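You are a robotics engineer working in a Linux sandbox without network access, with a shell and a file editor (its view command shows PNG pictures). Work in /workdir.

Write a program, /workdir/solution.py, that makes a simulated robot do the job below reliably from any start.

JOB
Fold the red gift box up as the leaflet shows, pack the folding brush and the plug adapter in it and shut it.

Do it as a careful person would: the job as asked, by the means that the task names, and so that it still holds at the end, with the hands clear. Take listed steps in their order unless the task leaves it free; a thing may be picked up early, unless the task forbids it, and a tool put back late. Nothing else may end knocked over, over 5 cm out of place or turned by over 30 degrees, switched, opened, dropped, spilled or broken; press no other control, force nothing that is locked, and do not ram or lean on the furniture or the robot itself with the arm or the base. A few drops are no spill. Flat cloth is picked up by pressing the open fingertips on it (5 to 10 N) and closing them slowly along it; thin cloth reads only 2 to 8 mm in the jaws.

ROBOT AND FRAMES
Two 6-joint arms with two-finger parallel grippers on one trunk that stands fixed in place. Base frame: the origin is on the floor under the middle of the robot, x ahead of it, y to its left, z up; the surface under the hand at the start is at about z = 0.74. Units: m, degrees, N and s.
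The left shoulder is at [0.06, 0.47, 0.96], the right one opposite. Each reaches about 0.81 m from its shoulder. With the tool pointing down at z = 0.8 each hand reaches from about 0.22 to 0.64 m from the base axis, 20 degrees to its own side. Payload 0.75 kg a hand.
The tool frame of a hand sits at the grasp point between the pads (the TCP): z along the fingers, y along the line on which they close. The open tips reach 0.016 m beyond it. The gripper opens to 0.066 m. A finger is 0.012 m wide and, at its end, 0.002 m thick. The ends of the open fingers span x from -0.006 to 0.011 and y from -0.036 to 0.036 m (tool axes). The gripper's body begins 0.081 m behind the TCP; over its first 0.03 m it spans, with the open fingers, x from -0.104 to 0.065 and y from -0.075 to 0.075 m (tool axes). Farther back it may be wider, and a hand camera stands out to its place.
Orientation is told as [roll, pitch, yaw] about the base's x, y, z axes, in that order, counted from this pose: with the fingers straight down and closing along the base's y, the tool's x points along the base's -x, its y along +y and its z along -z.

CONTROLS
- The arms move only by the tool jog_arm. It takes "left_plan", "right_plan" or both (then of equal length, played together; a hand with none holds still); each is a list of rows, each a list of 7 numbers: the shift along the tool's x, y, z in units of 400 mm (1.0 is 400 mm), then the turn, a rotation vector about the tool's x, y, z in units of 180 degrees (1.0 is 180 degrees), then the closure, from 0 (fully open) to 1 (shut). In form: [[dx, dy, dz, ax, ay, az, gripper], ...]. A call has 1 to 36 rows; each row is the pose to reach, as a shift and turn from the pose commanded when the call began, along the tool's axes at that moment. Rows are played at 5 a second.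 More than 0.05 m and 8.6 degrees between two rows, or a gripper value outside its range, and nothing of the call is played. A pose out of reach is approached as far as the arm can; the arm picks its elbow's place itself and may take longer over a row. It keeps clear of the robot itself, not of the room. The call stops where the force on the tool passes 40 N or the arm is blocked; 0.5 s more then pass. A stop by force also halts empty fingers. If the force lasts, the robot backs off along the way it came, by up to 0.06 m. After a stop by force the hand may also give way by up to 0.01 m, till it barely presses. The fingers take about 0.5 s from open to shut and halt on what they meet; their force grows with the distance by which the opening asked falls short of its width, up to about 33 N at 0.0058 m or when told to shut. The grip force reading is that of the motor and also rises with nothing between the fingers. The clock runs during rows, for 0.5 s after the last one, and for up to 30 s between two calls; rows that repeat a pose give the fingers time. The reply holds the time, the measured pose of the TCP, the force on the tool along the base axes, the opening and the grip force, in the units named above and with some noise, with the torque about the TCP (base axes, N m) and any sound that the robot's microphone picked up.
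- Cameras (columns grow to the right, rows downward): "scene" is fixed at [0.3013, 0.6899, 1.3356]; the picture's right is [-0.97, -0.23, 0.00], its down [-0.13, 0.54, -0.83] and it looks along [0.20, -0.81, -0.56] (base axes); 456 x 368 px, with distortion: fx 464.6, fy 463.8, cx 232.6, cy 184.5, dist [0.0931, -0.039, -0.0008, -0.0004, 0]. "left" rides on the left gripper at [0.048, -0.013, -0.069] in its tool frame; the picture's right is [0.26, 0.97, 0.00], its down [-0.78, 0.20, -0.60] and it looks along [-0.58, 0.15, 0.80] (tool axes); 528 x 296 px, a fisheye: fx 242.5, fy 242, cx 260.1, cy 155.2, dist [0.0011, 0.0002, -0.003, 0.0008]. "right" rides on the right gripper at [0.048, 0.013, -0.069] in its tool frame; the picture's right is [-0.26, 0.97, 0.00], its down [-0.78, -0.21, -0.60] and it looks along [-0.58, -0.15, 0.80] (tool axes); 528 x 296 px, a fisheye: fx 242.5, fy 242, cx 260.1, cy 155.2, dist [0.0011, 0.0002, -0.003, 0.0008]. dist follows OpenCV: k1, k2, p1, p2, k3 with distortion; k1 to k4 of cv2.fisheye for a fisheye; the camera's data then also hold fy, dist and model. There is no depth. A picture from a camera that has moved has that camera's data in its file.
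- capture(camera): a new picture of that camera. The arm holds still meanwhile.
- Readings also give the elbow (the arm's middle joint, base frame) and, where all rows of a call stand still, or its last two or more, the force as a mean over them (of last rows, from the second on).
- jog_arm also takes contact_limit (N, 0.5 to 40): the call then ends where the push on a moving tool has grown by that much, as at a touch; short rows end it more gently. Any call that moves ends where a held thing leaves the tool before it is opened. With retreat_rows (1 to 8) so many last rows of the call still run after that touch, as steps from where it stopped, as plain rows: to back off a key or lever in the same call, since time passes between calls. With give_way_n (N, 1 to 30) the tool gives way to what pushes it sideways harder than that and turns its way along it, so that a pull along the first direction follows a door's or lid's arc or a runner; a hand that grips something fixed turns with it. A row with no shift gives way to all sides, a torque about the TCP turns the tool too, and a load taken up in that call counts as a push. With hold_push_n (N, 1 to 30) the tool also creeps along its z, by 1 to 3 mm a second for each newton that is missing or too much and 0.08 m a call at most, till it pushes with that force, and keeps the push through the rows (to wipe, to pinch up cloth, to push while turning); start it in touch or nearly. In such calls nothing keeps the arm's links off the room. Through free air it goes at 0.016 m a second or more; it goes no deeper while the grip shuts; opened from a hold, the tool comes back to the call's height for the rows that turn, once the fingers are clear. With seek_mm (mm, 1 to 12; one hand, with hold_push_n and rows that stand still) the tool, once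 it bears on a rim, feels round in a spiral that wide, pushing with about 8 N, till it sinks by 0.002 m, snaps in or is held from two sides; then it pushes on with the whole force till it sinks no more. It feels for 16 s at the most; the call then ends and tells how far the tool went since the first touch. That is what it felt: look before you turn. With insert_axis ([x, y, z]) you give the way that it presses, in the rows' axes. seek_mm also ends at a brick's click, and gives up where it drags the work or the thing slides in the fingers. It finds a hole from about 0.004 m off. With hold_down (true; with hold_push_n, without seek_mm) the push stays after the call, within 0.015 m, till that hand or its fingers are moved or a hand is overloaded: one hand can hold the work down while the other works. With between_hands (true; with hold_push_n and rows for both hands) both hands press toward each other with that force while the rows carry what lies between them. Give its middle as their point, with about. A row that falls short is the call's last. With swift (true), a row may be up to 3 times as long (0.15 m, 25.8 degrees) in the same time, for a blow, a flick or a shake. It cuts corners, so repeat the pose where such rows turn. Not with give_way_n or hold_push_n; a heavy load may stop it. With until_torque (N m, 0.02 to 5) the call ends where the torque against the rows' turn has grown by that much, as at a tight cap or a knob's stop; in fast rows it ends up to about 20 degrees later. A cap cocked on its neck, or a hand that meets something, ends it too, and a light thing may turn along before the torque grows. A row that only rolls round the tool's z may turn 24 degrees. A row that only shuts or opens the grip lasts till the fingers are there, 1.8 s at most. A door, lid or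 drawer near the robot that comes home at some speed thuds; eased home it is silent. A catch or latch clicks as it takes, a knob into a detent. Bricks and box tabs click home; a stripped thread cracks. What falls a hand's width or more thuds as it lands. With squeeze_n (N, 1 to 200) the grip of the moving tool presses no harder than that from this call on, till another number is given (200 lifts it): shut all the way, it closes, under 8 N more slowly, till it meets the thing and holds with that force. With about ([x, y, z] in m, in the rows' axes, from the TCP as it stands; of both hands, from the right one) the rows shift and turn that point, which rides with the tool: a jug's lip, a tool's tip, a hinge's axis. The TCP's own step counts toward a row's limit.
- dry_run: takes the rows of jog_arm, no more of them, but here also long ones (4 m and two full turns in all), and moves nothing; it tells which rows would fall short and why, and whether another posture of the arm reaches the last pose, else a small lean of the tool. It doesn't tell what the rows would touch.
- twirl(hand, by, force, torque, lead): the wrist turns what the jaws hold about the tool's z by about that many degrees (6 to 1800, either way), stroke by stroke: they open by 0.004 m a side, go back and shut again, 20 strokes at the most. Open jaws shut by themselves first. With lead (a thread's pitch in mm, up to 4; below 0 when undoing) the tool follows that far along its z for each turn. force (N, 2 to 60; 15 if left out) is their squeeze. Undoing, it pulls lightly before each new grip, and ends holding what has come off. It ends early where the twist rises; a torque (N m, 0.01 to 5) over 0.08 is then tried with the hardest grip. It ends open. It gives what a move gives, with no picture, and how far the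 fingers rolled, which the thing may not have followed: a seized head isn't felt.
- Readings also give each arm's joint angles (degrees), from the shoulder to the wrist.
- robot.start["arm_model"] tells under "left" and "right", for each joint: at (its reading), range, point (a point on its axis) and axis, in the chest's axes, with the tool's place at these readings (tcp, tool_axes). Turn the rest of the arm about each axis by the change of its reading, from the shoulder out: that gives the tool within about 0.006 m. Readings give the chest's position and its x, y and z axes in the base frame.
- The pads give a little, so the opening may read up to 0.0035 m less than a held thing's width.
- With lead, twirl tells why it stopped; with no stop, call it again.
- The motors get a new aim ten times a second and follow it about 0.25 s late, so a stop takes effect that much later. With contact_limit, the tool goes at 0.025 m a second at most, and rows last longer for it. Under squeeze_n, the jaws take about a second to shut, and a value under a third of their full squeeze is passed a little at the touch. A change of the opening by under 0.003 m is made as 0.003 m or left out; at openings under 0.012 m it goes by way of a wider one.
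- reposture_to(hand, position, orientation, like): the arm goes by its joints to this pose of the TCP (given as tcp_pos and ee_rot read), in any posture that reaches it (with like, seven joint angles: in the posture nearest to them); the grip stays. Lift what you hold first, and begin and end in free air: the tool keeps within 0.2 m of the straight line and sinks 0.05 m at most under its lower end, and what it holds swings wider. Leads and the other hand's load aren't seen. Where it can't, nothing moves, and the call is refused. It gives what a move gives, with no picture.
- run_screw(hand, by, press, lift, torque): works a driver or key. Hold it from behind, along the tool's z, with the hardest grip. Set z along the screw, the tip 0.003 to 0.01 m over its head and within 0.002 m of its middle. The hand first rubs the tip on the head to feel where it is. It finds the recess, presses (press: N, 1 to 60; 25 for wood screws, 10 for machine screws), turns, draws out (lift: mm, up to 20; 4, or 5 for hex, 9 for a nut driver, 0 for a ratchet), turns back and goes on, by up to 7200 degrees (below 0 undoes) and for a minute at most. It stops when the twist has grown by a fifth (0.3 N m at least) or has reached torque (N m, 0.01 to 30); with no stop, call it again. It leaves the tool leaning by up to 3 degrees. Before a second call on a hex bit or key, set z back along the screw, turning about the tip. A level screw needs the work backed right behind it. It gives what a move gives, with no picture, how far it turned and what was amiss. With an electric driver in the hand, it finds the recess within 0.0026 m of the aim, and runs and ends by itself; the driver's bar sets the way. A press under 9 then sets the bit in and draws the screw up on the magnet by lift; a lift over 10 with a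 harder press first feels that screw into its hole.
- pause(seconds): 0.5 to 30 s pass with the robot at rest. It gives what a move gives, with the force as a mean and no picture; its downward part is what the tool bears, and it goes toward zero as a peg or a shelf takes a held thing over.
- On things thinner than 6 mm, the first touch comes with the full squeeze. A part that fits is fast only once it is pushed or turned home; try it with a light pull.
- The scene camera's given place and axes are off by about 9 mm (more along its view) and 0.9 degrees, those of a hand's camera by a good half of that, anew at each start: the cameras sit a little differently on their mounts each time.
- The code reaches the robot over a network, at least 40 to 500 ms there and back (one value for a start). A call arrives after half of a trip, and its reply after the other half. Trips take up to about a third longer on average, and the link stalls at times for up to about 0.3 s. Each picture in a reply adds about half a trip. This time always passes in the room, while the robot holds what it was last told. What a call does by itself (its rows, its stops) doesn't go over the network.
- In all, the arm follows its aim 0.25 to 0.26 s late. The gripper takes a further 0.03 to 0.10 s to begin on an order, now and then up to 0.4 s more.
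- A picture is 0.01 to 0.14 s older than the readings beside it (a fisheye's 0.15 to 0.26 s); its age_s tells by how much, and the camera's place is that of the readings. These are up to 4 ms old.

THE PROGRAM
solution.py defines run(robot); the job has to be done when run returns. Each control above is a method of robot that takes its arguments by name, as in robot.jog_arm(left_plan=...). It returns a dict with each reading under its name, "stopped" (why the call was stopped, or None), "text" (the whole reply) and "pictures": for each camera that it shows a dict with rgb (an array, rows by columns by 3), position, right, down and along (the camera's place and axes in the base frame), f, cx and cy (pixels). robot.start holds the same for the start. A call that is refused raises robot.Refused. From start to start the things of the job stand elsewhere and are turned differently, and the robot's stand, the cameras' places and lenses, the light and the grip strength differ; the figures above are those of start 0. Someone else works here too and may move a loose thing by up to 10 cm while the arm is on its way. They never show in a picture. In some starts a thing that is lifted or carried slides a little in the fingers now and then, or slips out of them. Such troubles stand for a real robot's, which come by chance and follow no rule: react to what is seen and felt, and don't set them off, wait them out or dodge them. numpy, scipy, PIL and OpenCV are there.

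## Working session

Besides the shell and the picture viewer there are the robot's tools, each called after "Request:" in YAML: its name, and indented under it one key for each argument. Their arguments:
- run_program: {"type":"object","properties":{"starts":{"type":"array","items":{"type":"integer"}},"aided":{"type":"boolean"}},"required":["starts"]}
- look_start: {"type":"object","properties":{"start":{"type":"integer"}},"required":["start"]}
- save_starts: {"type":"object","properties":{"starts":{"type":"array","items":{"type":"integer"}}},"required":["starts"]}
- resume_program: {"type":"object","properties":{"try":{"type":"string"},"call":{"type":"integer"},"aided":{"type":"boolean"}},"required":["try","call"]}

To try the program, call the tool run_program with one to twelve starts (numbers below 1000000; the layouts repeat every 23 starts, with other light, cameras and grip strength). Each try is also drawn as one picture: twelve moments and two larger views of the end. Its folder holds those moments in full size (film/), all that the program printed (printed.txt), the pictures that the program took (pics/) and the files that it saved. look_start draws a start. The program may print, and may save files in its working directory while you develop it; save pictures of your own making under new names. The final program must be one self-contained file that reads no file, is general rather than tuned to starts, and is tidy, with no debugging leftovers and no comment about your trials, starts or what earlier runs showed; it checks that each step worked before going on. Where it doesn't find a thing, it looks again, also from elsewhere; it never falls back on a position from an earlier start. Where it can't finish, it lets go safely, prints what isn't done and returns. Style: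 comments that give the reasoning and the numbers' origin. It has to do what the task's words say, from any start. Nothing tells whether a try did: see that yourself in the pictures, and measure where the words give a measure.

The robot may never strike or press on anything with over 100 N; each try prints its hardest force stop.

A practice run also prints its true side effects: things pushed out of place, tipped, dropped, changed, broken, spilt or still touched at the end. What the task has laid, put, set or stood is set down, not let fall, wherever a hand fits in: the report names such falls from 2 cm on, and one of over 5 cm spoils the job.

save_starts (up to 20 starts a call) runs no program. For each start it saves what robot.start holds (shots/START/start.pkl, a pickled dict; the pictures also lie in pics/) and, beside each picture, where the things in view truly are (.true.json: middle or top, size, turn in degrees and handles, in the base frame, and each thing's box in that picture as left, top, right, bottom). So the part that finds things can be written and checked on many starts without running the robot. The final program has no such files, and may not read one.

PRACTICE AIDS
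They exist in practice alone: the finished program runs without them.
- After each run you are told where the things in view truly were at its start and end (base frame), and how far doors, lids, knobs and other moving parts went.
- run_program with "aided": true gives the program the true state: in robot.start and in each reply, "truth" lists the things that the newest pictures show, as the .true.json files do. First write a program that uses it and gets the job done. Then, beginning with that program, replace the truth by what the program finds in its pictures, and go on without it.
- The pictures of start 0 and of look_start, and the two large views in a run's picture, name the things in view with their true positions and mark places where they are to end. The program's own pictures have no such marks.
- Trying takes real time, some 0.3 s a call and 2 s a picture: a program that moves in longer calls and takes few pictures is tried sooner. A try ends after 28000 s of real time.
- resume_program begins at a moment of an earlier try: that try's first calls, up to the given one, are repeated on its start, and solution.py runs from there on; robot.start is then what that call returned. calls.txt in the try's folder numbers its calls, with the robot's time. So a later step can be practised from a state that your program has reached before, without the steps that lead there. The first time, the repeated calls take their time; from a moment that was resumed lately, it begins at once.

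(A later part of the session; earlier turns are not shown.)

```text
truly, at the end (base frame, m): red gift box left lid wing middle [0.367, -0.057, 0.775], turned to 88.2 degrees (shut 90.0, open 0.0); red gift box left side middle [0.371, -0.062, 0.77], turned to 89.6 degrees (shut 90.0, open 0.0); red gift box left back ear middle [0.315, -0.021, 0.77], turned to 89.5 degrees (shut 90.0, open 0.0); red gift box right lid wing middle [0.401, 0.115, 0.775], turned to 88.2 degrees (shut 90.0, open 0.0); red gift box lid middle [0.382, 0.029, 0.796], turned to 94.4 degrees (shut 90.0, open 0.0); red gift box back wall middle [0.323, 0.041, 0.77], turned to 87.9 degrees (shut 90.0, open 0.0); red gift box right side middle [0.407, 0.118, 0.77], turned to 89.7 degrees (shut 90.0, open 0.0); red gift box wall top middle [0.451, 0.016, 0.799], turned to 82.1 degrees (shut 90.0, open 0.0); red gift box inner wall middle [0.448, 0.016, 0.771], turned to 97.1 degrees (shut 90.0, open 0.0); red gift box front wall middle [0.455, 0.015, 0.77], turned to 89.6 degrees (shut 90.0, open 0.0); short finger middle [0.515, 0.245, 0.76], turned -90.0 degrees; long finger middle [0.515, 0.295, 0.766], turned -90.0 degrees; long finger middle [0.565, 0.245, 0.766], turned -90.0 degrees; short finger middle [0.565, 0.295, 0.76], turned -90.0 degrees; long finger middle [0.615, 0.245, 0.766], turned -90.0 degrees; short finger middle [0.615, 0.295, 0.76], turned -90.0 degrees
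truly, parts that move: red gift box left front ear turns from 90 (shut) to 0 (open) degrees: -0 at the start, -34.1 to 148.7 on the way, 89.6 at the end; red gift box inner wall turns from 90 (shut) to 0 (open) degrees: -0 at the start, -0 to 109.5 on the way, 97.1 at the end; red gift box wall top turns from 90 (shut) to 0 (open) degrees: -0 at the start, -0.2 to 98.4 on the way, 82.1 at the end; red gift box front wall turns from 90 (shut) to 0 (open) degrees: -0 at the start, -2.1 to 90.5 on the way, 89.6 at the end; red gift box left side turns from 90 (shut) to 0 (open) degrees: -0 at the start, -0 to 150.3 on the way, 89.6 at the end; red gift box left back ear turns from 90 (shut) to 0 (open) degrees: 0 at the start, -34.4 to 147.9 on the way, 89.5 at the end; red gift box back wall turns from 90 (shut) to 0 (open) degrees: -0 at the start, -1.1 to 90.4 on the way, 87.9 at the end; red gift box left lid wing turns from 90 (shut) to 0 (open) degrees: 0 at the start, 0 to 140.4 on the way, 88.2 at the end
Starting the step over: the panel did not stand up between the fingers.
The box is folded, packed and shut.

start 69006: the program ran to its end; ended at 1518 s after 799 calls; force stops 0; side effects: none; picture: runs/114_start69006/film.png
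truly, at the start (base frame, m): red gift box middle [0.349, -0.023, 0.741], turned -34.0 degrees; folding brush middle [0.651, 0.102, 0.75], turned 150.0 degrees; red gift box inside top [0.35, -0.021, 0.743], turned -34.0 degrees; plug adapter middle [0.617, -0.127, 0.751], turned -10.0 degrees; red gift box right front ear middle [0.396, -0.167, 0.741], turned to -0.0 degrees (shut 90.0, open 0.0); red gift box wall top middle [0.277, -0.128, 0.741], turned to -0.0 degrees (shut 90.0, open 0.0); red gift box front wall middle [0.295, -0.101, 0.741], turned to -0.0 degrees (shut 90.0, open 0.0); red gift box inner wall middle [0.26, -0.154, 0.741], turned to -0.0 degrees (shut 90.0, open 0.0); red gift box right side middle [0.448, -0.09, 0.741], turned to -0.0 degrees (shut 90.0, open 0.0); red gift box left back ear middle [0.302, 0.122, 0.741], turned to 0.0 degrees (shut 90.0, open 0.0); red gift box left lid wing middle [0.366, 0.194, 0.741], turned to 0.0 degrees (shut 90.0, open 0.0); red gift box left side middle [0.25, 0.045, 0.741], turned to -0.0 degrees (shut 90.0, open 0.0); red gift box back wall middle [0.403, 0.056, 0.741], turned to -0.0 degrees (shut 90.0, open 0.0); red gift box lid middle [0.453, 0.131, 0.741], turned to -0.0 degrees (shut 90.0, open 0.0); red gift box right back ear middle [0.5, -0.014, 0.741], turned to 0.0 degrees (shut 90.0, open 0.0); red gift box left front ear middle [0.198, -0.031, 0.741], turned to -0.0 degrees (shut 90.0, open 0.0)
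truly, at the end (base frame, m): red gift box left lid wing middle [0.36, -0.017, 0.775], turned to 88.2 degrees (shut 90.0, open 0.0); red gift box left side middle [0.364, -0.022, 0.77], turned to 89.6 degrees (shut 90.0, open 0.0); red gift box right lid wing middle [0.389, 0.156, 0.775], turned to 88.2 degrees (shut 90.0, open 0.0); red gift box left back ear middle [0.306, 0.018, 0.77], turned to 89.5 degrees (shut 90.0, open 0.0); red gift box lid middle [0.372, 0.07, 0.796], turned to 94.1 degrees (shut 90.0, open 0.0); red gift box back wall middle [0.313, 0.08, 0.77], turned to 87.9 degrees (shut 90.0, open 0.0); red gift box right side middle [0.395, 0.159, 0.77], turned to 89.9 degrees (shut 90.0, open 0.0); red gift box wall top middle [0.442, 0.058, 0.799], turned to 82.3 degrees (shut 90.0, open 0.0); red gift box inner wall middle [0.438, 0.058, 0.771], turned to 96.9 degrees (shut 90.0, open 0.0); red gift box front wall middle [0.445, 0.057, 0.77], turned to 89.6 degrees (shut 90.0, open 0.0); short finger middle [0.515, 0.295, 0.76], turned -90.0 degrees; long finger middle [0.515, 0.345, 0.766], turned -90.0 degrees; long finger middle [0.565, 0.295, 0.766], turned -90.0 degrees; short finger middle [0.565, 0.345, 0.76], turned -90.0 degrees; long finger middle [0.615, 0.295, 0.766], turned -90.0 degrees; short finger middle [0.615, 0.345, 0.76], turned -90.0 degrees
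truly, parts that move: red gift box right front ear turns from 90 (shut) to 0 (open) degrees: -0 at the start, -36.5 to 149 on the way, 89.6 at the end; red gift box wall top turns from 90 (shut) to 0 (open) degrees: -0 at the start, -0.1 to 98.4 on the way, 82.3 at the end; red gift box front wall turns from 90 (shut) to 0 (open) degrees: -0 at the start, -0.3 to 90.5 on the way, 89.6 at the end; red gift box inner wall turns from 90 (shut) to 0 (open) degrees: -0 at the start, -0 to 108.5 on the way, 96.9 at the end; red gift box right side turns from 90 (shut) to 0 (open) degrees: -0 at the start, -0 to 151 on the way, 89.9 at the end; red gift box left back ear turns from 90 (shut) to 0 (open) degrees: 0 at the start, -30 to 149.8 on the way, 89.5 at the end; red gift box left lid wing turns from 90 (shut) to 0 (open) degrees: 0 at the start, 0 to 132 on the way, 88.2 at the end; red gift box left side turns from 90 (shut) to 0 (open) degrees: -0 at the start, -0 to 149.1 on the way, 89.6 at the end
The box is folded, packed and shut.

start 92007: the program ran to its end; ended at 1598 s after 889 calls; force stops 0; side effects: none; picture: runs/114_start92007/film.png
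truly, at the start (base frame, m): red gift box middle [0.305, -0.032, 0.741], turned -29.0 degrees; folding brush middle [0.476, -0.124, 0.75], turned 62.0 degrees; red gift box inside top [0.306, -0.031, 0.743], turned -29.0 degrees; plug adapter middle [0.576, -0.071, 0.751], turned 127.0 degrees; red gift box right front ear middle [0.366, -0.171, 0.741], turned to -0.0 degrees (shut 90.0, open 0.0); red gift box right side middle [0.41, -0.09, 0.741], turned to -0.0 degrees (shut 90.0, open 0.0); red gift box left back ear middle [0.245, 0.107, 0.742], turned to 0.0 degrees (shut 90.0, open 0.0); red gift box back wall middle [0.351, 0.051, 0.741], turned to -0.0 degrees (shut 90.0, open 0.0); red gift box left side middle [0.2, 0.026, 0.741], turned to -0.0 degrees (shut 90.0, open 0.0); red gift box wall top middle [0.244, -0.144, 0.741], turned to 0.0 degrees (shut 90.0, open 0.0); red gift box front wall middle [0.259, -0.116, 0.741], turned to -0.0 degrees (shut 90.0, open 0.0); red gift box inner wall middle [0.229, -0.171, 0.741], turned to 0.0 degrees (shut 90.0, open 0.0); red gift box left lid wing middle [0.301, 0.185, 0.742], turned to 0.0 degrees (shut 90.0, open 0.0); red gift box lid middle [0.395, 0.13, 0.742], turned to 0.0 degrees (shut 90.0, open 0.0); red gift box left front ear middle [0.155, -0.055, 0.741], turned to -0.0 degrees (shut 90.0, open 0.0); red gift box right back ear middle [0.455, -0.009, 0.742], turned to 0.0 degrees (shut 90.0, open 0.0)
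truly, at the end (base frame, m): red gift box right back ear middle [0.345, 0.127, 0.77], turned to 89.5 degrees (shut 90.0, open 0.0); red gift box left lid wing middle [0.376, -0.032, 0.777], turned to 88.2 degrees (shut 90.0, open 0.0); red gift box left side middle [0.38, -0.036, 0.77], turned to 89.6 degrees (shut 90.0, open 0.0); red gift box right lid wing middle [0.407, 0.141, 0.777], turned to 88.2 degrees (shut 90.0, open 0.0); red gift box left back ear middle [0.323, 0.004, 0.77], turned to 89.5 degrees (shut 90.0, open 0.0); red gift box lid middle [0.389, 0.055, 0.798], turned to 92.9 degrees (shut 90.0, open 0.0); red gift box back wall middle [0.329, 0.066, 0.77], turned to 87.8 degrees (shut 90.0, open 0.0); red gift box right side middle [0.412, 0.144, 0.77], turned to 89.5 degrees (shut 90.0, open 0.0); red gift box wall top middle [0.459, 0.043, 0.799], turned to 82.0 degrees (shut 90.0, open 0.0); short finger middle [0.465, 0.245, 0.76], turned -90.0 degrees; red gift box inner wall middle [0.455, 0.043, 0.771], turned to 97.2 degrees (shut 90.0, open 0.0); red gift box front wall middle [0.462, 0.042, 0.77], turned to 89.6 degrees (shut 90.0, open 0.0); long finger middle [0.465, 0.295, 0.766], turned -90.0 degrees; long finger middle [0.515, 0.245, 0.766], turned -90.0 degrees; short finger middle [0.515, 0.295, 0.76], turned -90.0 degrees; long finger middle [0.565, 0.245, 0.766], turned -90.0 degrees
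truly, parts that move: red gift box right front ear turns from 90 (shut) to 0 (open) degrees: -0 at the start, -22.2 to 150.5 on the way, 89.6 at the end; red gift box right side turns from 90 (shut) to 0 (open) degrees: -0 at the start, -0 to 146.2 on the way, 89.5 at the end; red gift box left back ear turns from 90 (shut) to 0 (open) degrees: 0 at the start, -43.8 to 149.7 on the way, 89.5 at the end; red gift box back wall turns from 90 (shut) to 0 (open) degrees: -0 at the start, -1.6 to 90.4 on the way, 87.8 at the end; red gift box left side turns from 90 (shut) to 0 (open) degrees: -0 at the start, -0 to 153 on the way, 89.6 at the end; red gift box wall top turns from 90 (shut) to 0 (open) degrees: 0 at the start, 0 to 98.4 on the way, 82 at the end; red gift box front wall turns from 90 (shut) to 0 (open) degrees: -0 at the start, -0 to 90.5 on the way, 89.6 at the end; red gift box inner wall turns from 90 (shut) to 0 (open) degrees: 0 at the start, 0 to 109.2 on the way, 97.2 at the end
The box is folded, packed and shut.

start 2308: the program ran to its end; ended at 1306 s after 635 calls; force stops 0; side effects: none; picture: runs/114_start2308/film.png
truly, at the start (base frame, m): red gift box middle [0.355, -0.144, 0.741], turned 2.0 degrees; folding brush middle [0.575, -0.019, 0.75], turned 47.0 degrees; red gift box inside top [0.355, -0.142, 0.743], turned 2.0 degrees; plug adapter middle [0.59, -0.214, 0.751], turned -128.0 degrees; lamp lens middle [0.437, 0.635, 0.753], turned -90.0 degrees; medium roller middle [0.509, 0.634, 0.771], turned -90.0 degrees; heat dial middle [0.437, 0.696, 0.748], turned -50.0 degrees; small roller middle [0.437, 0.759, 0.771], turned -90.0 degrees; small roller middle [0.509, 0.696, 0.771], turned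 -90.0 degrees; red gift box inner wall middle [0.362, -0.302, 0.741], turned to -0.0 degrees (shut 90.0, open 0.0); red gift box wall top middle [0.361, -0.271, 0.741], turned to -0.0 degrees (shut 90.0, open 0.0); red gift box right front ear middle [0.479, -0.232, 0.741], turned to -0.0 degrees (shut 90.0, open 0.0); red gift box front wall middle [0.359, -0.239, 0.741], turned to -0.0 degrees (shut 90.0, open 0.0); air baffle middle [0.47, 0.535, 0.752], turned -90.0 degrees; medium roller middle [0.509, 0.759, 0.771], turned -90.0 degrees; large roller middle [0.581, 0.634, 0.771], turned -90.0 degrees
truly, at the end (base frame, m): red gift box middle [0.406, -0.293, 0.741], turned -1.0 degrees; folding brush middle [0.575, -0.019, 0.75], turned 47.0 degrees; red gift box inside top [0.406, -0.291, 0.743], turned -1.0 degrees; plug adapter middle [0.59, -0.214, 0.751], turned -128.0 degrees; red gift box left side middle [0.314, -0.292, 0.77], turned to 89.7 degrees (shut 90.0, open 0.0); red gift box left back ear middle [0.345, -0.227, 0.77], turned to 86.4 degrees (shut 90.0, open 0.0); red gift box left lid wing middle [0.315, -0.104, 0.762], turned to 72.4 degrees (shut 90.0, open 0.0); red gift box wall top middle [0.405, -0.357, 0.799], turned to 79.9 degrees (shut 90.0, open 0.0); red gift box inner wall middle [0.405, -0.353, 0.772], turned to 99.3 degrees (shut 90.0, open 0.0); red gift box lid flap middle [0.409, -0.023, 0.742], turned to 0.7 degrees (shut 90.0, open 0.0); red gift box front wall middle [0.405, -0.36, 0.77], turned to 89.6 degrees (shut 90.0, open 0.0); red gift box lid middle [0.408, -0.108, 0.741], turned to -0.0 degrees (shut 90.0, open 0.0); red gift box back wall middle [0.407, -0.198, 0.741], turned to 0.0 degrees (shut 90.0, open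 0.0); red gift box right back ear middle [0.469, -0.229, 0.77], turned to 85.6 degrees (shut 90.0, open 0.0); red gift box right lid wing middle [0.503, -0.106, 0.761], turned to 69.9 degrees (shut 90.0, open 0.0); red gift box right side middle [0.498, -0.294, 0.77], turned to 89.7 degrees (shut 90.0, open 0.0)
truly, parts that move: red gift box inner wall turns from 90 (shut) to 0 (open) degrees: -0 at the start, -0 to 110.2 on the way, 99.3 at the end; red gift box wall top turns from 90 (shut) to 0 (open) degrees: -0 at the start, -0.1 to 98.3 on the way, 79.9 at the end; red gift box right front ear turns from 90 (shut) to 0 (open) degrees: -0 at the start, -35.3 to 151.6 on the way, 89.6 at the end; red gift box front wall turns from 90 (shut) to 0 (open) degrees: -0 at the start, -0.1 to 90.5 on the way, 89.6 at the end; red gift box left front ear turns from 90 (shut) to 0 (open) degrees: -0 at the start, -32 to 148.8 on the way, 89.6 at the end; red gift box left side turns from 90 (shut) to 0 (open) degrees: -0 at the start, -0 to 149.6 on the way, 89.7 at the end; red gift box left back ear turns from 90 (shut) to 0 (open) degrees: 0 at the start, -32.3 to 150.6 on the way, 86.4 at the end; red gift box left lid wing turns from 90 (shut) to 0 (open) degrees: 0 at the start, 0 to 124.8 on the way, 72.4 at the end
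Starting the step over: the box cannot be got to where the next step is within reach.
Starting the step over: the box cannot be got to where the next step is within reach.
Starting the step over: the box cannot be got to where the next step is within reach.
Starting the step over: the box cannot be got to where the next step is within reach.
Starting the step over: the box cannot be got to where the next step is within reach.
Starting the step over: the box cannot be got to where the next step is within reach.
Giving up: it did not work with: back. Not done: raise the flap and the back wall; pack the brush and the adapter; crease the lid; tuck the wings and the flap in; press the lid flush.

start 4609: the program ran to its end; ended at 1569 s after 817 calls; force stops 0; side effects: none; picture: runs/114_start4609/film.png
truly, at the start (base frame, m): red gift box middle [0.32, -0.137, 0.741], turned -17.0 degrees; folding brush middle [0.612, 0.048, 0.75], turned 28.0 degrees; red gift box inside top [0.321, -0.135, 0.743], turned -17.0 degrees; plug adapter middle [0.554, -0.162, 0.751], turned 149.0 degrees; lamp lens middle [0.437, 0.685, 0.753], turned -90.0 degrees; medium roller middle [0.509, 0.685, 0.771], turned -90.0 degrees; heat dial middle [0.437, 0.747, 0.748], turned -50.0 degrees; small roller middle [0.509, 0.747, 0.771], turned -90.0 degrees; air baffle middle [0.47, 0.585, 0.752], turned -90.0 degrees; red gift box wall top middle [0.283, -0.259, 0.741], turned to -0.0 degrees (shut 90.0, open 0.0); small roller middle [0.437, 0.809, 0.771], turned -90.0 degrees; red gift box inner wall middle [0.274, -0.289, 0.741], turned to -0.0 degrees (shut 90.0, open 0.0); red gift box front wall middle [0.292, -0.228, 0.741], turned to -0.0 degrees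 (shut 90.0, open 0.0); red gift box right front ear middle [0.408, -0.261, 0.741], turned to -0.0 degrees (shut 90.0, open 0.0); center button middle [0.45, 0.505, 0.749], turned -90.0 degrees; medium roller middle [0.509, 0.809, 0.771], turned -90.0 degrees
truly, at the end (base frame, m): red gift box right back ear middle [0.34, 0.103, 0.77], turned to 89.6 degrees (shut 90.0, open 0.0); red gift box left lid wing middle [0.378, -0.053, 0.777], turned to 88.1 degrees (shut 90.0, open 0.0); red gift box left back ear middle [0.323, -0.02, 0.77], turned to 89.6 degrees (shut 90.0, open 0.0); red gift box right lid wing middle [0.402, 0.12, 0.777], turned to 88.1 degrees (shut 90.0, open 0.0); red gift box left side middle [0.382, -0.058, 0.77], turned to 89.3 degrees (shut 90.0, open 0.0); red gift box lid middle [0.387, 0.034, 0.798], turned to 92.5 degrees (shut 90.0, open 0.0); red gift box right side middle [0.407, 0.124, 0.77], turned to 89.3 degrees (shut 90.0, open 0.0); red gift box back wall middle [0.327, 0.042, 0.77], turned to 87.8 degrees (shut 90.0, open 0.0); red gift box wall top middle [0.457, 0.024, 0.799], turned to 81.8 degrees (shut 90.0, open 0.0); red gift box inner wall middle [0.453, 0.025, 0.771], turned to 97.4 degrees (shut 90.0, open 0.0); red gift box front wall middle [0.461, 0.024, 0.77], turned to 89.6 degrees (shut 90.0, open 0.0); short finger middle [0.465, 0.245, 0.76], turned -90.0 degrees; long finger middle [0.465, 0.295, 0.766], turned -90.0 degrees; long finger middle [0.515, 0.245, 0.766], turned -90.0 degrees; short finger middle [0.515, 0.295, 0.76], turned -90.0 degrees; long finger middle [0.565, 0.245, 0.766], turned -90.0 degrees
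truly, parts that move: red gift box wall top turns from 90 (shut) to 0 (open) degrees: -0 at the start, -0.2 to 98.5 on the way, 81.8 at the end; red gift box inner wall turns from 90 (shut) to 0 (open) degrees: -0 at the start, -0.2 to 103.1 on the way, 97.4 at the end; red gift box front wall turns from 90 (shut) to 0 (open) degrees: -0 at the start, -1.7 to 90.5 on the way, 89.6 at the end; red gift box right front ear turns from 90 (shut) to 0 (open) degrees: -0 at the start, -19.8 to 150.4 on the way, 89.6 at the end; red gift box left front ear turns from 90 (shut) to 0 (open) degrees: -0 at the start, -34.8 to 149.3 on the way, 89.6 at the end; red gift box left side turns from 90 (shut) to 0 (open) degrees: -0 at the start, -0 to 150.4 on the way, 89.3 at the end; red gift box right side turns from 90 (shut) to 0 (open) degrees: -0 at the start, -0 to 145.3 on the way, 89.3 at the end; red gift box back wall turns from 90 (shut) to 0 (open) degrees: -0 at the start, -1.5 to 90.4 on the way, 87.8 at the end
The box is folded, packed and shut.

start 6910: the program ran to its end; ended at 1463 s after 819 calls; force stops 0; side effects: none; picture: runs/114_start6910/film.png
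truly, at the start (base frame, m): red gift box middle [0.38, -0.289, 0.741], turned -18.0 degrees; folding brush middle [0.582, 0.061, 0.75], turned 111.0 degrees; red gift box inside top [0.38, -0.287, 0.743], turned -18.0 degrees; plug adapter middle [0.607, -0.234, 0.751], turned -154.0 degrees; red gift box front wall middle [0.35, -0.379, 0.741], turned to -0.0 degrees (shut 90.0, open 0.0); medium roller middle [0.509, 0.584, 0.771], turned -90.0 degrees; lamp lens middle [0.437, 0.585, 0.753], turned -90.0 degrees; red gift box wall top middle [0.34, -0.409, 0.741], turned to -0.0 degrees (shut 90.0, open 0.0); red gift box left front ear middle [0.237, -0.339, 0.741], turned to -0.0 degrees (shut 90.0, open 0.0); small roller middle [0.509, 0.646, 0.771], turned -90.0 degrees; small roller middle [0.437, 0.709, 0.771], turned -90.0 degrees; red gift box left side middle [0.265, -0.251, 0.741], turned to -0.0 degrees (shut 90.0, open 0.0); red gift box inner wall middle [0.33, -0.439, 0.741], turned to -0.0 degrees (shut 90.0, open 0.0); heat dial middle [0.437, 0.646, 0.748], turned -50.0 degrees; medium roller middle [0.509, 0.709, 0.771], turned -90.0 degrees; red gift box back wall middle [0.409, -0.198, 0.741], turned to -0.0 degrees (shut 90.0, open 0.0)
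truly, at the end (base frame, m): red gift box right back ear middle [0.315, 0.074, 0.77], turned to 89.5 degrees (shut 90.0, open 0.0); red gift box right lid wing middle [0.374, 0.102, 0.777], turned to 88.1 degrees (shut 90.0, open 0.0); red gift box right side middle [0.378, 0.106, 0.77], turned to 89.3 degrees (shut 90.0, open 0.0); red gift box left back ear middle [0.32, -0.05, 0.77], turned to 89.5 degrees (shut 90.0, open 0.0); red gift box left lid wing middle [0.381, -0.073, 0.777], turned to 88.1 degrees (shut 90.0, open 0.0); red gift box lid middle [0.375, 0.014, 0.798], turned to 92.2 degrees (shut 90.0, open 0.0); red gift box left side middle [0.385, -0.077, 0.77], turned to 89.3 degrees (shut 90.0, open 0.0); red gift box back wall middle [0.314, 0.012, 0.77], turned to 88.4 degrees (shut 90.0, open 0.0); red gift box wall top middle [0.445, 0.017, 0.799], turned to 81.0 degrees (shut 90.0, open 0.0); short finger middle [0.465, 0.145, 0.76], turned -90.0 degrees; long finger middle [0.465, 0.195, 0.766], turned -90.0 degrees; red gift box inner wall middle [0.441, 0.017, 0.771], turned to 98.2 degrees (shut 90.0, open 0.0); red gift box front wall middle [0.448, 0.017, 0.77], turned to 89.6 degrees (shut 90.0, open 0.0); long finger middle [0.515, 0.145, 0.766], turned -90.0 degrees; short finger middle [0.515, 0.195, 0.76], turned -90.0 degrees; long finger middle [0.565, 0.145, 0.766], turned -90.0 degrees
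truly, parts that move: red gift box front wall turns from 90 (shut) to 0 (open) degrees: -0 at the start, -0 to 90.5 on the way, 89.6 at the end; red gift box wall top turns from 90 (shut) to 0 (open) degrees: -0 at the start, -0 to 98.3 on the way, 81 at the end; red gift box left front ear turns from 90 (shut) to 0 (open) degrees: -0 at the start, -34 to 149.3 on the way, 89.6 at the end; red gift box left side turns from 90 (shut) to 0 (open) degrees: -0 at the start, -0 to 150.2 on the way, 89.3 at the end; red gift box inner wall turns from 90 (shut) to 0 (open) degrees: -0 at the start, -0 to 100.5 on the way, 98.2 at the end; red gift box back wall turns from 90 (shut) to 0 (open) degrees: -0 at the start, -2.1 to 90.4 on the way, 88.4 at the end; red gift box left back ear turns from 90 (shut) to 0 (open) degrees: 0 at the start, -34.4 to 148.7 on the way, 89.5 at the end; red gift box right front ear turns from 90 (shut) to 0 (open) degrees: -0 at the start, -34.7 to 150.7 on the way, 89.6 at the end
The box is folded, packed and shut.

start 9211: the program ran to its end; ended at 1468 s after 817 calls; force stops 0; side effects: none; picture: runs/114_start9211/film.png
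truly, at the start (base frame, m): red gift box middle [0.302, -0.042, 0.741], turned -10.0 degrees; folding brush middle [0.585, 0.053, 0.75], turned -45.0 degrees; red gift box inside top [0.302, -0.041, 0.743], turned -10.0 degrees; plug adapter middle [0.584, -0.211, 0.751], turned 41.0 degrees; red gift box right front ear middle [0.405, -0.154, 0.741], turned to -0.0 degrees (shut 90.0, open 0.0); red gift box inner wall middle [0.276, -0.199, 0.741], turned to -0.0 degrees (shut 90.0, open 0.0); red gift box wall top middle [0.281, -0.168, 0.741], turned to -0.0 degrees (shut 90.0, open 0.0); red gift box front wall middle [0.286, -0.136, 0.741], turned to -0.0 degrees (shut 90.0, open 0.0); red gift box right side middle [0.421, -0.062, 0.741], turned to -0.0 degrees (shut 90.0, open 0.0); red gift box back wall middle [0.318, 0.052, 0.741], turned to -0.0 degrees (shut 90.0, open 0.0); red gift box left back ear middle [0.199, 0.069, 0.741], turned to 0.0 degrees (shut 90.0, open 0.0); red gift box lid middle [0.333, 0.14, 0.741], turned to -0.0 degrees (shut 90.0, open 0.0); red gift box left side middle [0.184, -0.022, 0.741], turned to -0.0 degrees (shut 90.0, open 0.0); red gift box left lid wing middle [0.227, 0.161, 0.741], turned to 0.0 degrees (shut 90.0, open 0.0); red gift box left front ear middle [0.168, -0.114, 0.741], turned to -0.0 degrees (shut 90.0, open 0.0); red gift box right back ear middle [0.436, 0.029, 0.741], turned to 0.0 degrees (shut 90.0, open 0.0)
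truly, at the end (base frame, m): red gift box right back ear middle [0.335, 0.102, 0.77], turned to 89.5 degrees (shut 90.0, open 0.0); red gift box left lid wing middle [0.368, -0.056, 0.776], turned to 88.2 degrees (shut 90.0, open 0.0); red gift box left side middle [0.371, -0.061, 0.77], turned to 89.6 degrees (shut 90.0, open 0.0); red gift box left back ear middle [0.314, -0.021, 0.77], turned to 89.5 degrees (shut 90.0, open 0.0); red gift box right lid wing middle [0.398, 0.116, 0.776], turned to 88.2 degrees (shut 90.0, open 0.0); red gift box lid middle [0.38, 0.031, 0.797], turned to 93.2 degrees (shut 90.0, open 0.0); red gift box right side middle [0.403, 0.12, 0.77], turned to 89.4 degrees (shut 90.0, open 0.0); red gift box back wall middle [0.32, 0.041, 0.77], turned to 87.8 degrees (shut 90.0, open 0.0); red gift box wall top middle [0.45, 0.018, 0.799], turned to 81.8 degrees (shut 90.0, open 0.0); red gift box inner wall middle [0.446, 0.019, 0.771], turned to 97.4 degrees (shut 90.0, open 0.0); red gift box front wall middle [0.453, 0.018, 0.77], turned to 89.6 degrees (shut 90.0, open 0.0); short finger middle [0.465, 0.245, 0.76], turned -90.0 degrees; long finger middle [0.465, 0.295, 0.766], turned -90.0 degrees; long finger middle [0.515, 0.245, 0.766], turned -90.0 degrees; short finger middle [0.515, 0.295, 0.76], turned -90.0 degrees; long finger middle [0.565, 0.245, 0.766], turned -90.0 degrees
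truly, parts that move: red gift box right front ear turns from 90 (shut) to 0 (open) degrees: -0 at the start, -20.3 to 150.8 on the way, 89.6 at the end; red gift box inner wall turns from 90 (shut) to 0 (open) degrees: -0 at the start, -0 to 108.7 on the way, 97.4 at the end; red gift box wall top turns from 90 (shut) to 0 (open) degrees: -0 at the start, -0 to 98.4 on the way, 81.8 at the end; red gift box front wall turns from 90 (shut) to 0 (open) degrees: -0 at the start, -0.7 to 90.5 on the way, 89.6 at the end; red gift box right side turns from 90 (shut) to 0 (open) degrees: -0 at the start, -0 to 145.4 on the way, 89.4 at the end; red gift box back wall turns from 90 (shut) to 0 (open) degrees: -0 at the start, -1.2 to 90.4 on the way, 87.8 at the end; red gift box left back ear turns from 90 (shut) to 0 (open) degrees: 0 at the start, -30.9 to 148.1 on the way, 89.5 at the end; red gift box lid turns from 90 (shut) to 0 (open) degrees: -0 at the start, -1.4 to 93.2 on the way, 93.2 at the end
The box is folded, packed and shut.
```

View /workdir/runs/114_start2308/film.png

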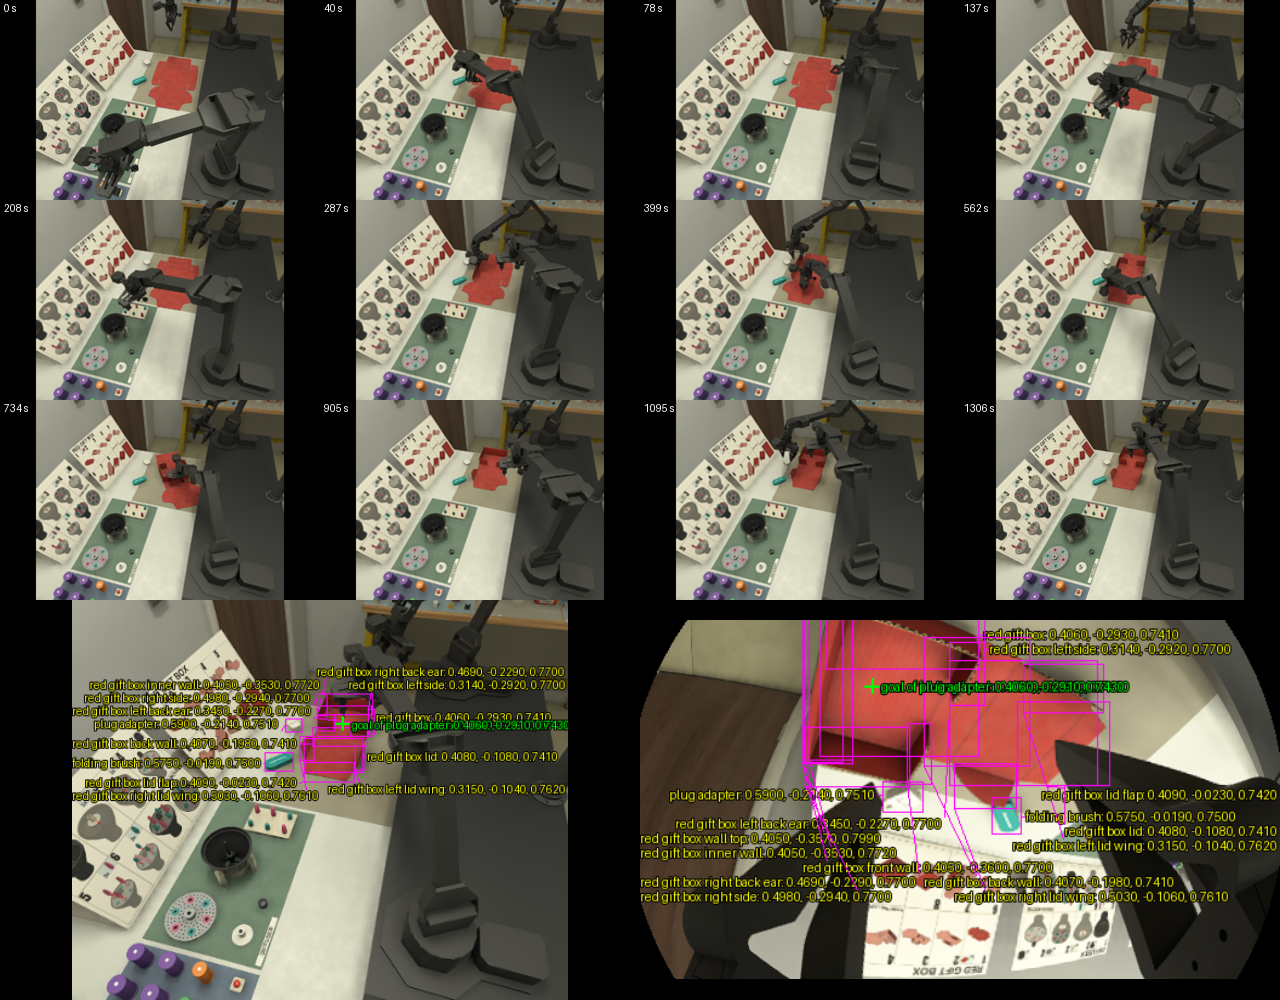

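```bash
cd /workdir && cat src/station.py
```

```text
# ------------------------------------------------ where and how to do a step
# The arms reach only parts of the blank, so each step offers its ways as paths in the box's
# frame, and the box is moved when none of them can be followed where it lies.

# `shared` picks the poses during which the other hand holds the box; `rising` names the panels
# that leave the table; `suits` may rule out arms and places.
Way = namedtuple("Way", "choice poses gap shared rising suits", defaults=[slice(None), (), lambda arm, frame: True])
Plan = namedtuple("Plan", "merit arm way hold")
ENOUGH, PLENTY = 6, 20            # degrees or mm to spare along a way


def straddle(hinge, roll, gap, spin, out=0, along=0, up=0):
    """One fingertip at a crease and the other `gap` farther out, rolled up about the first."""
    return (hinge @ move(out, along, up) @ turn(1, -roll) @ turn(2, -90 * spin) @ DOWN
            @ move(0, spin * gap / 2, 0) @ FINGERTIP)


def pressing(place, heading, tilt, spin, gap):
    """The fingertips down on a place (mm), the hand leaning back from `heading`."""
    T = move(*place) @ turn(2, heading) @ turn(1, -tilt) @ DOWN @ turn(2, spin) @ FINGERTIP
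    return move(0, 0, place[2] - 1000 * apply(T, np.vstack(hand_parts(gap)[:2]))[:, 2].min()) @ T


def raised(box):
    """Points on the card that stands off the table."""
    points = box.points()
    return points[points[:, 2] > 0.008]


def off_stand(frames, points):
    """Distance (mm) of card from the robot's stand, which overhangs the table: only flat card fits under it."""
    return 1000 * (apply(frames, points)[..., 0].min(-1, initial=1) - STAND[0])


def holds(boxes, places, gap, tilts=(12, 22, 32)):
    """Ways to press the blank down at one of the places, clear of its walls in each of these states."""
    walls, ways = np.vstack([raised(box) for box in boxes]), []
    for place, heading, tilt, spin in product(places, range(0, 360, 15), tilts, (0, 180)):
        T = pressing((*place, CARD), heading, tilt, spin, gap)
        poses = np.array([T @ move(0, 0, -30), T])
        if hand_distance(poses, gap, walls).min() > 4:
            ways.append(Way(None, poses, gap))
    return ways


def wall_grips(box):
    """Ways to pinch a standing wall from above: over it, around it and shut on it."""
    ways = []
    for name, spin in product(SIDES + ["front"] * int(box.locked), (1, -1)):
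        thick, lean = 10 if name == "front" else CARD, 57 * np.cos(np.radians(box[name]))
        inside, gap = min(lean, 0) + CARD / 2 - thick - 8, abs(lean) + thick + 16
        poses = np.array([straddle(box.hinge(name), 0, gap, spin, inside, up=up) for up in (70, 12)]
                         + [straddle(box.hinge(name), 0, thick, spin, CARD / 2 - thick, up=12)])
        if box[name] > 55 and hand_distance(poses, gap, box.points(family("lid"))).min() > 10:
            ways.append(Way(name, poses, gap))
    return ways


def partners(way, offers):
    """The other hand's offers that keep clear of a way: the ways, their poses and their distances."""
    if offers is None:
        return None
    poses = np.array([offer.poses for offer in offers])
    hand = apply(way.poses[way.shared], hand_points(way.gap)).reshape(-1, 3)
    room = np.array([hand_distance(offer.poses[-1], offer.gap, hand) for offer in offers])
    keep = np.flatnonzero(room > 5)
    return [offers[k] for k in keep], poses[keep], room[keep]


class Worker(Bench):
    """Chooses among ways, moves the box to suit them, and has the moves that all steps share."""

    holder = None                 # the arm that last held the box down
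    failures = 0                  # how often the present step has been tried in vain
    berth = 4                     # mm by which the card is to pass other things

    def ease(self, arm, T, gap, scenery):
        """What the arm has to spare along true poses: to its limits, the stand, the table's edge and things."""
        q = arm.ik(T)
        slack = arm.slack(q)
        if slack < 0:
            return slack
        return min(slack, arm.off_stand(q, gap).min() + 5, 1000 * (T[:, 1, 3].min() - self.edge) - 15,
                   hand_distance(T, gap, scenery).min() - 4)

    def plan(self, frame, options, scenery):
        """The best arm, way and hold with the box at `frame`, or None."""
        best = Plan(0, None, None, None)
        for arm, (way, offers) in product(self.arms, options):
            ease = min(self.ease(arm, frame @ way.poses, way.gap, scenery), PLENTY)
            if ease < ENOUGH or off_stand(frame, self.box.points(way.rising)) < 0 or not way.suits(arm, frame):
                continue
            if offers is None:
                best = max(best, Plan(ease + PLENTY, arm, way, None), key=lambda plan: plan.merit)
                continue
            other, (hold_ways, poses, room) = self.other(arm), offers
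            joints, room = other.ik(frame @ poses), np.minimum(room, PLENTY)
            slack = np.minimum(other.slack(joints), ease)
            bounds = (slack + room) * (slack >= ENOUGH)
            for k in np.argsort(-bounds)[:8]:
                if bounds[k] > best.merit:
                    hold = hold_ways[k]
                    both = min(ease, self.ease(other, frame @ hold.poses, hold.gap, scenery))
                    links = np.vstack(other.parts(joints[k, -1], hold.gap)[-2:])
                    free = np.all(arm.clearance(arm.ik(frame @ way.poses[way.shared]), way.gap, links) > 10)
                    if free and both >= ENOUGH and both + room[k] > best.merit:
                        best = Plan(both + room[k], arm, way, hold)
        return best if best.arm else None

    def better_place(self, options, scenery):
        """The places by which to slide the box, weighing the way against what is then to spare; or None."""
        box, distance = self.box, distance_map(scenery)
        card = box.points()
        low = card[card[:, 2] < 0.07]
        walls = card[(card[:, 2] > 0.008) & (card[:, 2] < STAND[1] - TABLE)]

        def margins(frames):
            points = apply(frames, low)
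            # Flat panels may jut 25 mm over the table's edge, and reach 65 mm under the stand.
            # The leaflets lean along the far side, from x = 0.66 m on at the nearest.
            return np.stack([distance[cells_of(points)].min(-1) - self.berth,
                             1000 * (points[..., 1].min(-1) - self.edge) + 25, 660 - 1000 * points[..., 0].max(-1),
                             off_stand(frames, low) + 65, off_stand(frames, walls)], -1)

        def free(start, end):
            return np.all(margins(polyline([start, end], 0.005, 1)) > now - 1)

        def cost_from(place):
            turning = np.abs(wrap(yaw - place["yaw"])) / (10 if box.locked else 4)
            return np.hypot(x - place["x"], y - place["y"]) / 25 + turning

        # A flat blank can be dragged but not turned: the fingertips have too little leverage on it.
        yaws = range(-180, 180, 10) if wall_grips(box) else [box["yaw"]]
        x, y, yaw = np.array(list(product(range(250, 460, 15), range(-290, 200, 20), yaws))).T
        places, cost, now = box.but(x=x, y=y, yaw=yaw).pose, cost_from(box), np.minimum(margins(box.pose), 0)
        room, best, blocked = np.zeros(len(places)), (-np.inf, None), (-np.inf, None)
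        for batch in np.array_split(np.argsort(cost), 60):
            if 2 * PLENTY - cost[batch[0]] < best[0]:
                break
            room[batch] = margins(places[batch]).min(-1)
            batch = batch[room[batch] > 0]
            slack = np.max([arm.slack(arm.ik(places[batch, None] @ way.poses))
                            * (off_stand(places[batch], box.points(way.rising)[::2]) > 6)
                            for arm, (way, _) in product(self.arms, options)], 0)
            for k, spare, price in zip(batch, slack, cost[batch] + np.maximum(15 - room[batch], 0) / 3):
                if spare >= ENOUGH + 2 and min(spare, PLENTY) + PLENTY - price > best[0]:
                    plan = self.plan(places[k], options, scenery)
                    if plan and plan.merit - price > best[0] and free(box.pose, places[k]):
                        best = plan.merit - price, [places[k]]
                    elif plan and plan.merit - price > blocked[0]:
                        blocked = plan.merit - price, places[k]
        if best[1] is None and blocked[1] is not None:
            # There is no straight way, so the box goes by a roomy place between.
            detours = np.argsort(cost + cost_from(box.at(blocked[1])) - np.minimum(room, 20) / 4)
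            return next(([via, blocked[1]] for via in places[detours[room[detours] > 0][:600]]
                         if free(via, blocked[1]) and free(box.pose, via)), None)
        return best[1]

    def shift_box(self, goal, scenery):
        """Slide the box toward a pose, as far as one grip goes: by a wall or, while flat, by pressing on it."""
        path, best = polyline([self.box.pose, goal], 0.012, 3), ((1, 0),)
        flat_places = [(0, 0)] if self.box["back"] else [(0, 0), (0, 185)]
        for grips in (wall_grips(self.box), holds([self.box], flat_places, 66, (12,))):
            for arm, grip in product(self.arms, grips):
                if self.ease(arm, path[0] @ grip.poses, grip.gap, scenery) > 2:
                    eases = np.array([self.ease(arm, F @ grip.poses, grip.gap, scenery) for F in path] + [0])
                    count = np.argmax(eases <= 2)
                    best = max(best, ((count, eases[:count].min()), arm, grip), key=lambda entry: entry[0])
            if best[0][0] > 1:
                break
        else:
            raise Trouble("the box cannot be taken hold of to move it")
        (count, _), arm, grip = best
        self.clear_for(arm, path[:count] @ grip.poses[-1], grip.gap)
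        self.approach(arm, grip.poses[0], grip.gap)
        self.work(arm, grip.poses[1])
        F = path[count - 1]
        if grip.choice:
            if self.grip(arm, self.box.pose @ grip.poses[2], 15) < 1.2:
                raise Trouble("the wall was missed")
            try:
                self.go(arm, *path[1:count] @ grip.poses[2], hold=2)
            finally:
                if apart(arm.now, F @ grip.poses[2])[0] > 0.006:
                    self.berth += 8       # it has run into something that the survey made too small
                self.box = self.box.at(arm.now @ inv(grip.poses[2]))
        else:
            # Fingertips slip on card unless they press hard, and then they lag: so they also push ahead.
            self.go(arm, arm.goal, push=8, hold=1)
            ahead = (F @ grip.poses[1] - arm.goal)[:3, 3]
            self.go(arm, *path[1:count] @ grip.poses[1], push=3.5 * unit(ahead) - 8 * Z, degrees=3, hold=2)
            self.box = self.box.at(F)
        self.release(arm, grip.gap, self.box.pose @ grip.poses[1])
        self.leave(arm, self.box.pose @ grip.poses[0])
        self.look()

    def station(self, ways, offers=None):
        """Choose an arm and one of the ways, and for the other arm one of the offers; move the box if need be."""
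        if self.failures > 1:     # the way that seems best has not worked, so others get their turn
            ways = [ways[k] for k in np.random.default_rng(self.failures).permutation(len(ways))[::2]]
        options = [(way, partners(way, offers)) for way in ways]
        options = [(way, offers) for way, offers in options if offers is None or offers[0]]
        for _ in range(7):
            scenery = self.scenery()
            plan = self.plan(self.box.pose, options, scenery)
            if plan:
                self.clear_for(plan.arm, self.box.pose @ plan.way.poses, plan.way.gap)
                return plan.arm, plan.way.choice, plan.hold
            if places := self.better_place(options, scenery):
                self.shift_box(places[0], scenery)
            elif not make_room(self, options):
                break
        raise Trouble("the box cannot be got to where the next step is within reach")

    # ---- shared moves

    def clear_for(self, arm, poses, gap):
        """Send the other hand away if it is near this arm's path."""
        other, swept = self.other(arm), np.vstack([part for q in arm.ik(poses) for part in arm.parts(q, gap)])
        if not other.busy and hand_distance(other.goal, other.gap, swept) < 40:
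            self.park(other)

    def work(self, arm, *poses, **how):
        """Follow poses in the box's frame."""
        self.go(arm, *self.box.pose @ np.array(poses), **how)

    def approach(self, arm, T, gap):
        """Come to a pose in the box's frame and, unless the other hand has the box, make sure it is there."""
        self.reach(arm, self.box.pose @ T, gap)
        arm.busy = True
        if not self.other(arm).busy:
            self.glance(arm)

    def hold(self, arm, way, force):
        self.holder = arm
        self.approach(arm, way.poses[0], way.gap)
        self.work(arm, way.poses[1], step=0.008)
        self.go(arm, arm.goal, push=force, hold=1)

    def grip(self, arm, T, squeeze, push=0.0, least=4):
        """Shut the fingers with that force (N) till they go no farther or are within `least`. Gives the opening."""
        for _ in range(6):
            before = arm.gap
            self.go(arm, T, gap=0, push=push, hold=4, squeeze_n=squeeze)
            if abs(arm.gap - before) < 1.5 or arm.gap < least:
                break
        return arm.gap

    def release(self, arm, gap, T=None):
        if abs(arm.gap - gap) > 3:
            self.go(arm, arm.goal if T is None else T, gap=gap, hold=5, squeeze_n=200)

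    def leave(self, arm, T=None):
        """Draw the hand off, by default along its fingers."""
        self.go(arm, arm.goal @ move(0, 0, -40) if T is None else T)
        arm.busy = False

    def anchor(self, arm, T):
        """The hand has drawn the blank along, and stands at that pose in its frame."""
        shift = 1000 * (arm.now - self.box.pose @ T)[:, 3]
        self.box = self.box.but(x=self.box["x"] + shift[0], y=self.box["y"] + shift[1])

    def back_off(self):
        """After trouble: let go of the card and get the hands off it."""
        for arm in sorted(self.arms, key=lambda arm: arm is self.holder):
            moves = [lambda: self.release(arm, min(arm.gap + 16, 66)), lambda: self.leave(arm),
                     lambda: self.go(arm, move(0, 0, 40) @ arm.goal)]
            for step in moves * arm.busy:
                try:
                    step()
                except Trouble:
                    pass
            arm.busy = False

    def persist(self, step, names, done):
        """Repeat a step, which sees to one of the names, until a look shows all of them done."""
        self.failures = tries = 0
        while todo := [name for name in names if not done(name)]:
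            tries += 1
            if self.failures > 5 or tries > 12:
                raise Trouble(f"it did not work with: {', '.join(todo)}".replace("_", " "))
            try:
                step(self, todo)
            except Trouble as trouble:
                print(f"Starting the step over: {trouble}.")
                self.back_off()
            self.look()
            self.failures += not any(map(done, todo))
```

```bash
cd /workdir && cat mk.sh fk.sh rs.py; wc -l fake.py devlib.py devrun.py exp.py; cat exp.py; ls runs/114_start2308; tail -50 runs/114_start2308/calls.txt | tr '\n' ';'
```

```text
cd /workdir; FILES=""; for f in geo shape arm box vision calibrate room items bench station fold pack shut main; do [ -f src/$f.py ] && FILES="$FILES src/$f.py"; done
cat $FILES > full.py
cat full.py devrun.py "$@" > devlib.py
python3 -c "import ast;ast.parse(open('devlib.py').read())"
cat > solution.py <<'F'
import sys,shutil
sys.path.insert(0,'/workdir'); sys.dont_write_bytecode=True
shutil.copy('/workdir/devlib.py','devlib_used.py')
import devlib
def run(robot): devlib.run(robot)
F
cd /workdir; export OMP_NUM_THREADS=1 OPENBLAS_NUM_THREADS=1
echo "${@:-$(seq 0 22)}" | tr ' ' '\n' | xargs -P2 -n1 python3 fake.py 2>&1 | sort -n > f1.txt
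# real survey -> fake bench
from draw import *
import types
def real(run,ck='s0'):
    import devlib
    r=pickle.load(open(glob.glob(f'runs/{run}/ck_{ck}_*.pkl')[0],'rb')); b=FakeBench(int(run.split('start')[1])%23)
    b.box=Box(r.box); b.standing=r.standing; b.items=dict(r.items); b.edge=r.edge; b.boxed=dict(getattr(r,"boxed",{})); b.clicks=r.clicks; b.overview(); return b
    59 fake.py
  2565 devlib.py
   100 devrun.py
     2 exp.py
  2726 total
def body(b,resumed):
    b.verbose=True; chain(b,resumed,12)
calls.txt
film
film.png
pics
printed.txt
solution.py
586 1108.8 s jog_arm;587 1109.6 s reposture_to;588 1109.7 s capture;589 1109.8 s capture;590 1143.6 s jog_arm;591 1144.4 s reposture_to;592 1146.3 s jog_arm;593 1146.4 s capture;594 1150.3 s capture;595 1154.3 s jog_arm;596 1155.1 s reposture_to;597 1155.1 s capture;598 1159.7 s jog_arm;599 1160.4 s reposture_to;600 1160.5 s capture;601 1160.6 s capture;602 1194.4 s jog_arm;603 1195.2 s reposture_to;604 1197.4 s jog_arm;605 1197.4 s capture;606 1201.3 s capture;607 1205.4 s jog_arm;608 1206.2 s reposture_to;609 1206.2 s capture;610 1210.8 s jog_arm;611 1211.5 s reposture_to;612 1211.6 s capture;613 1211.7 s capture;614 1245.5 s jog_arm;615 1246.3 s reposture_to;616 1248.5 s jog_arm;617 1248.5 s capture;618 1252.6 s jog_arm;619 1253.3 s reposture_to;620 1253.4 s capture;621 1258.1 s jog_arm;622 1258.9 s reposture_to;623 1258.9 s capture;624 1259.0 s capture;625 1292.8 s jog_arm;626 1293.6 s reposture_to;627 1295.7 s jog_arm;628 1295.8 s capture;629 1299.5 s jog_arm;630 1300.3 s reposture_to;631 1300.3 s capture;632 1304.8 s jog_arm;633 1305.5 s reposture_to;634 1305.6 s capture;635 1305.7 s capture;
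```

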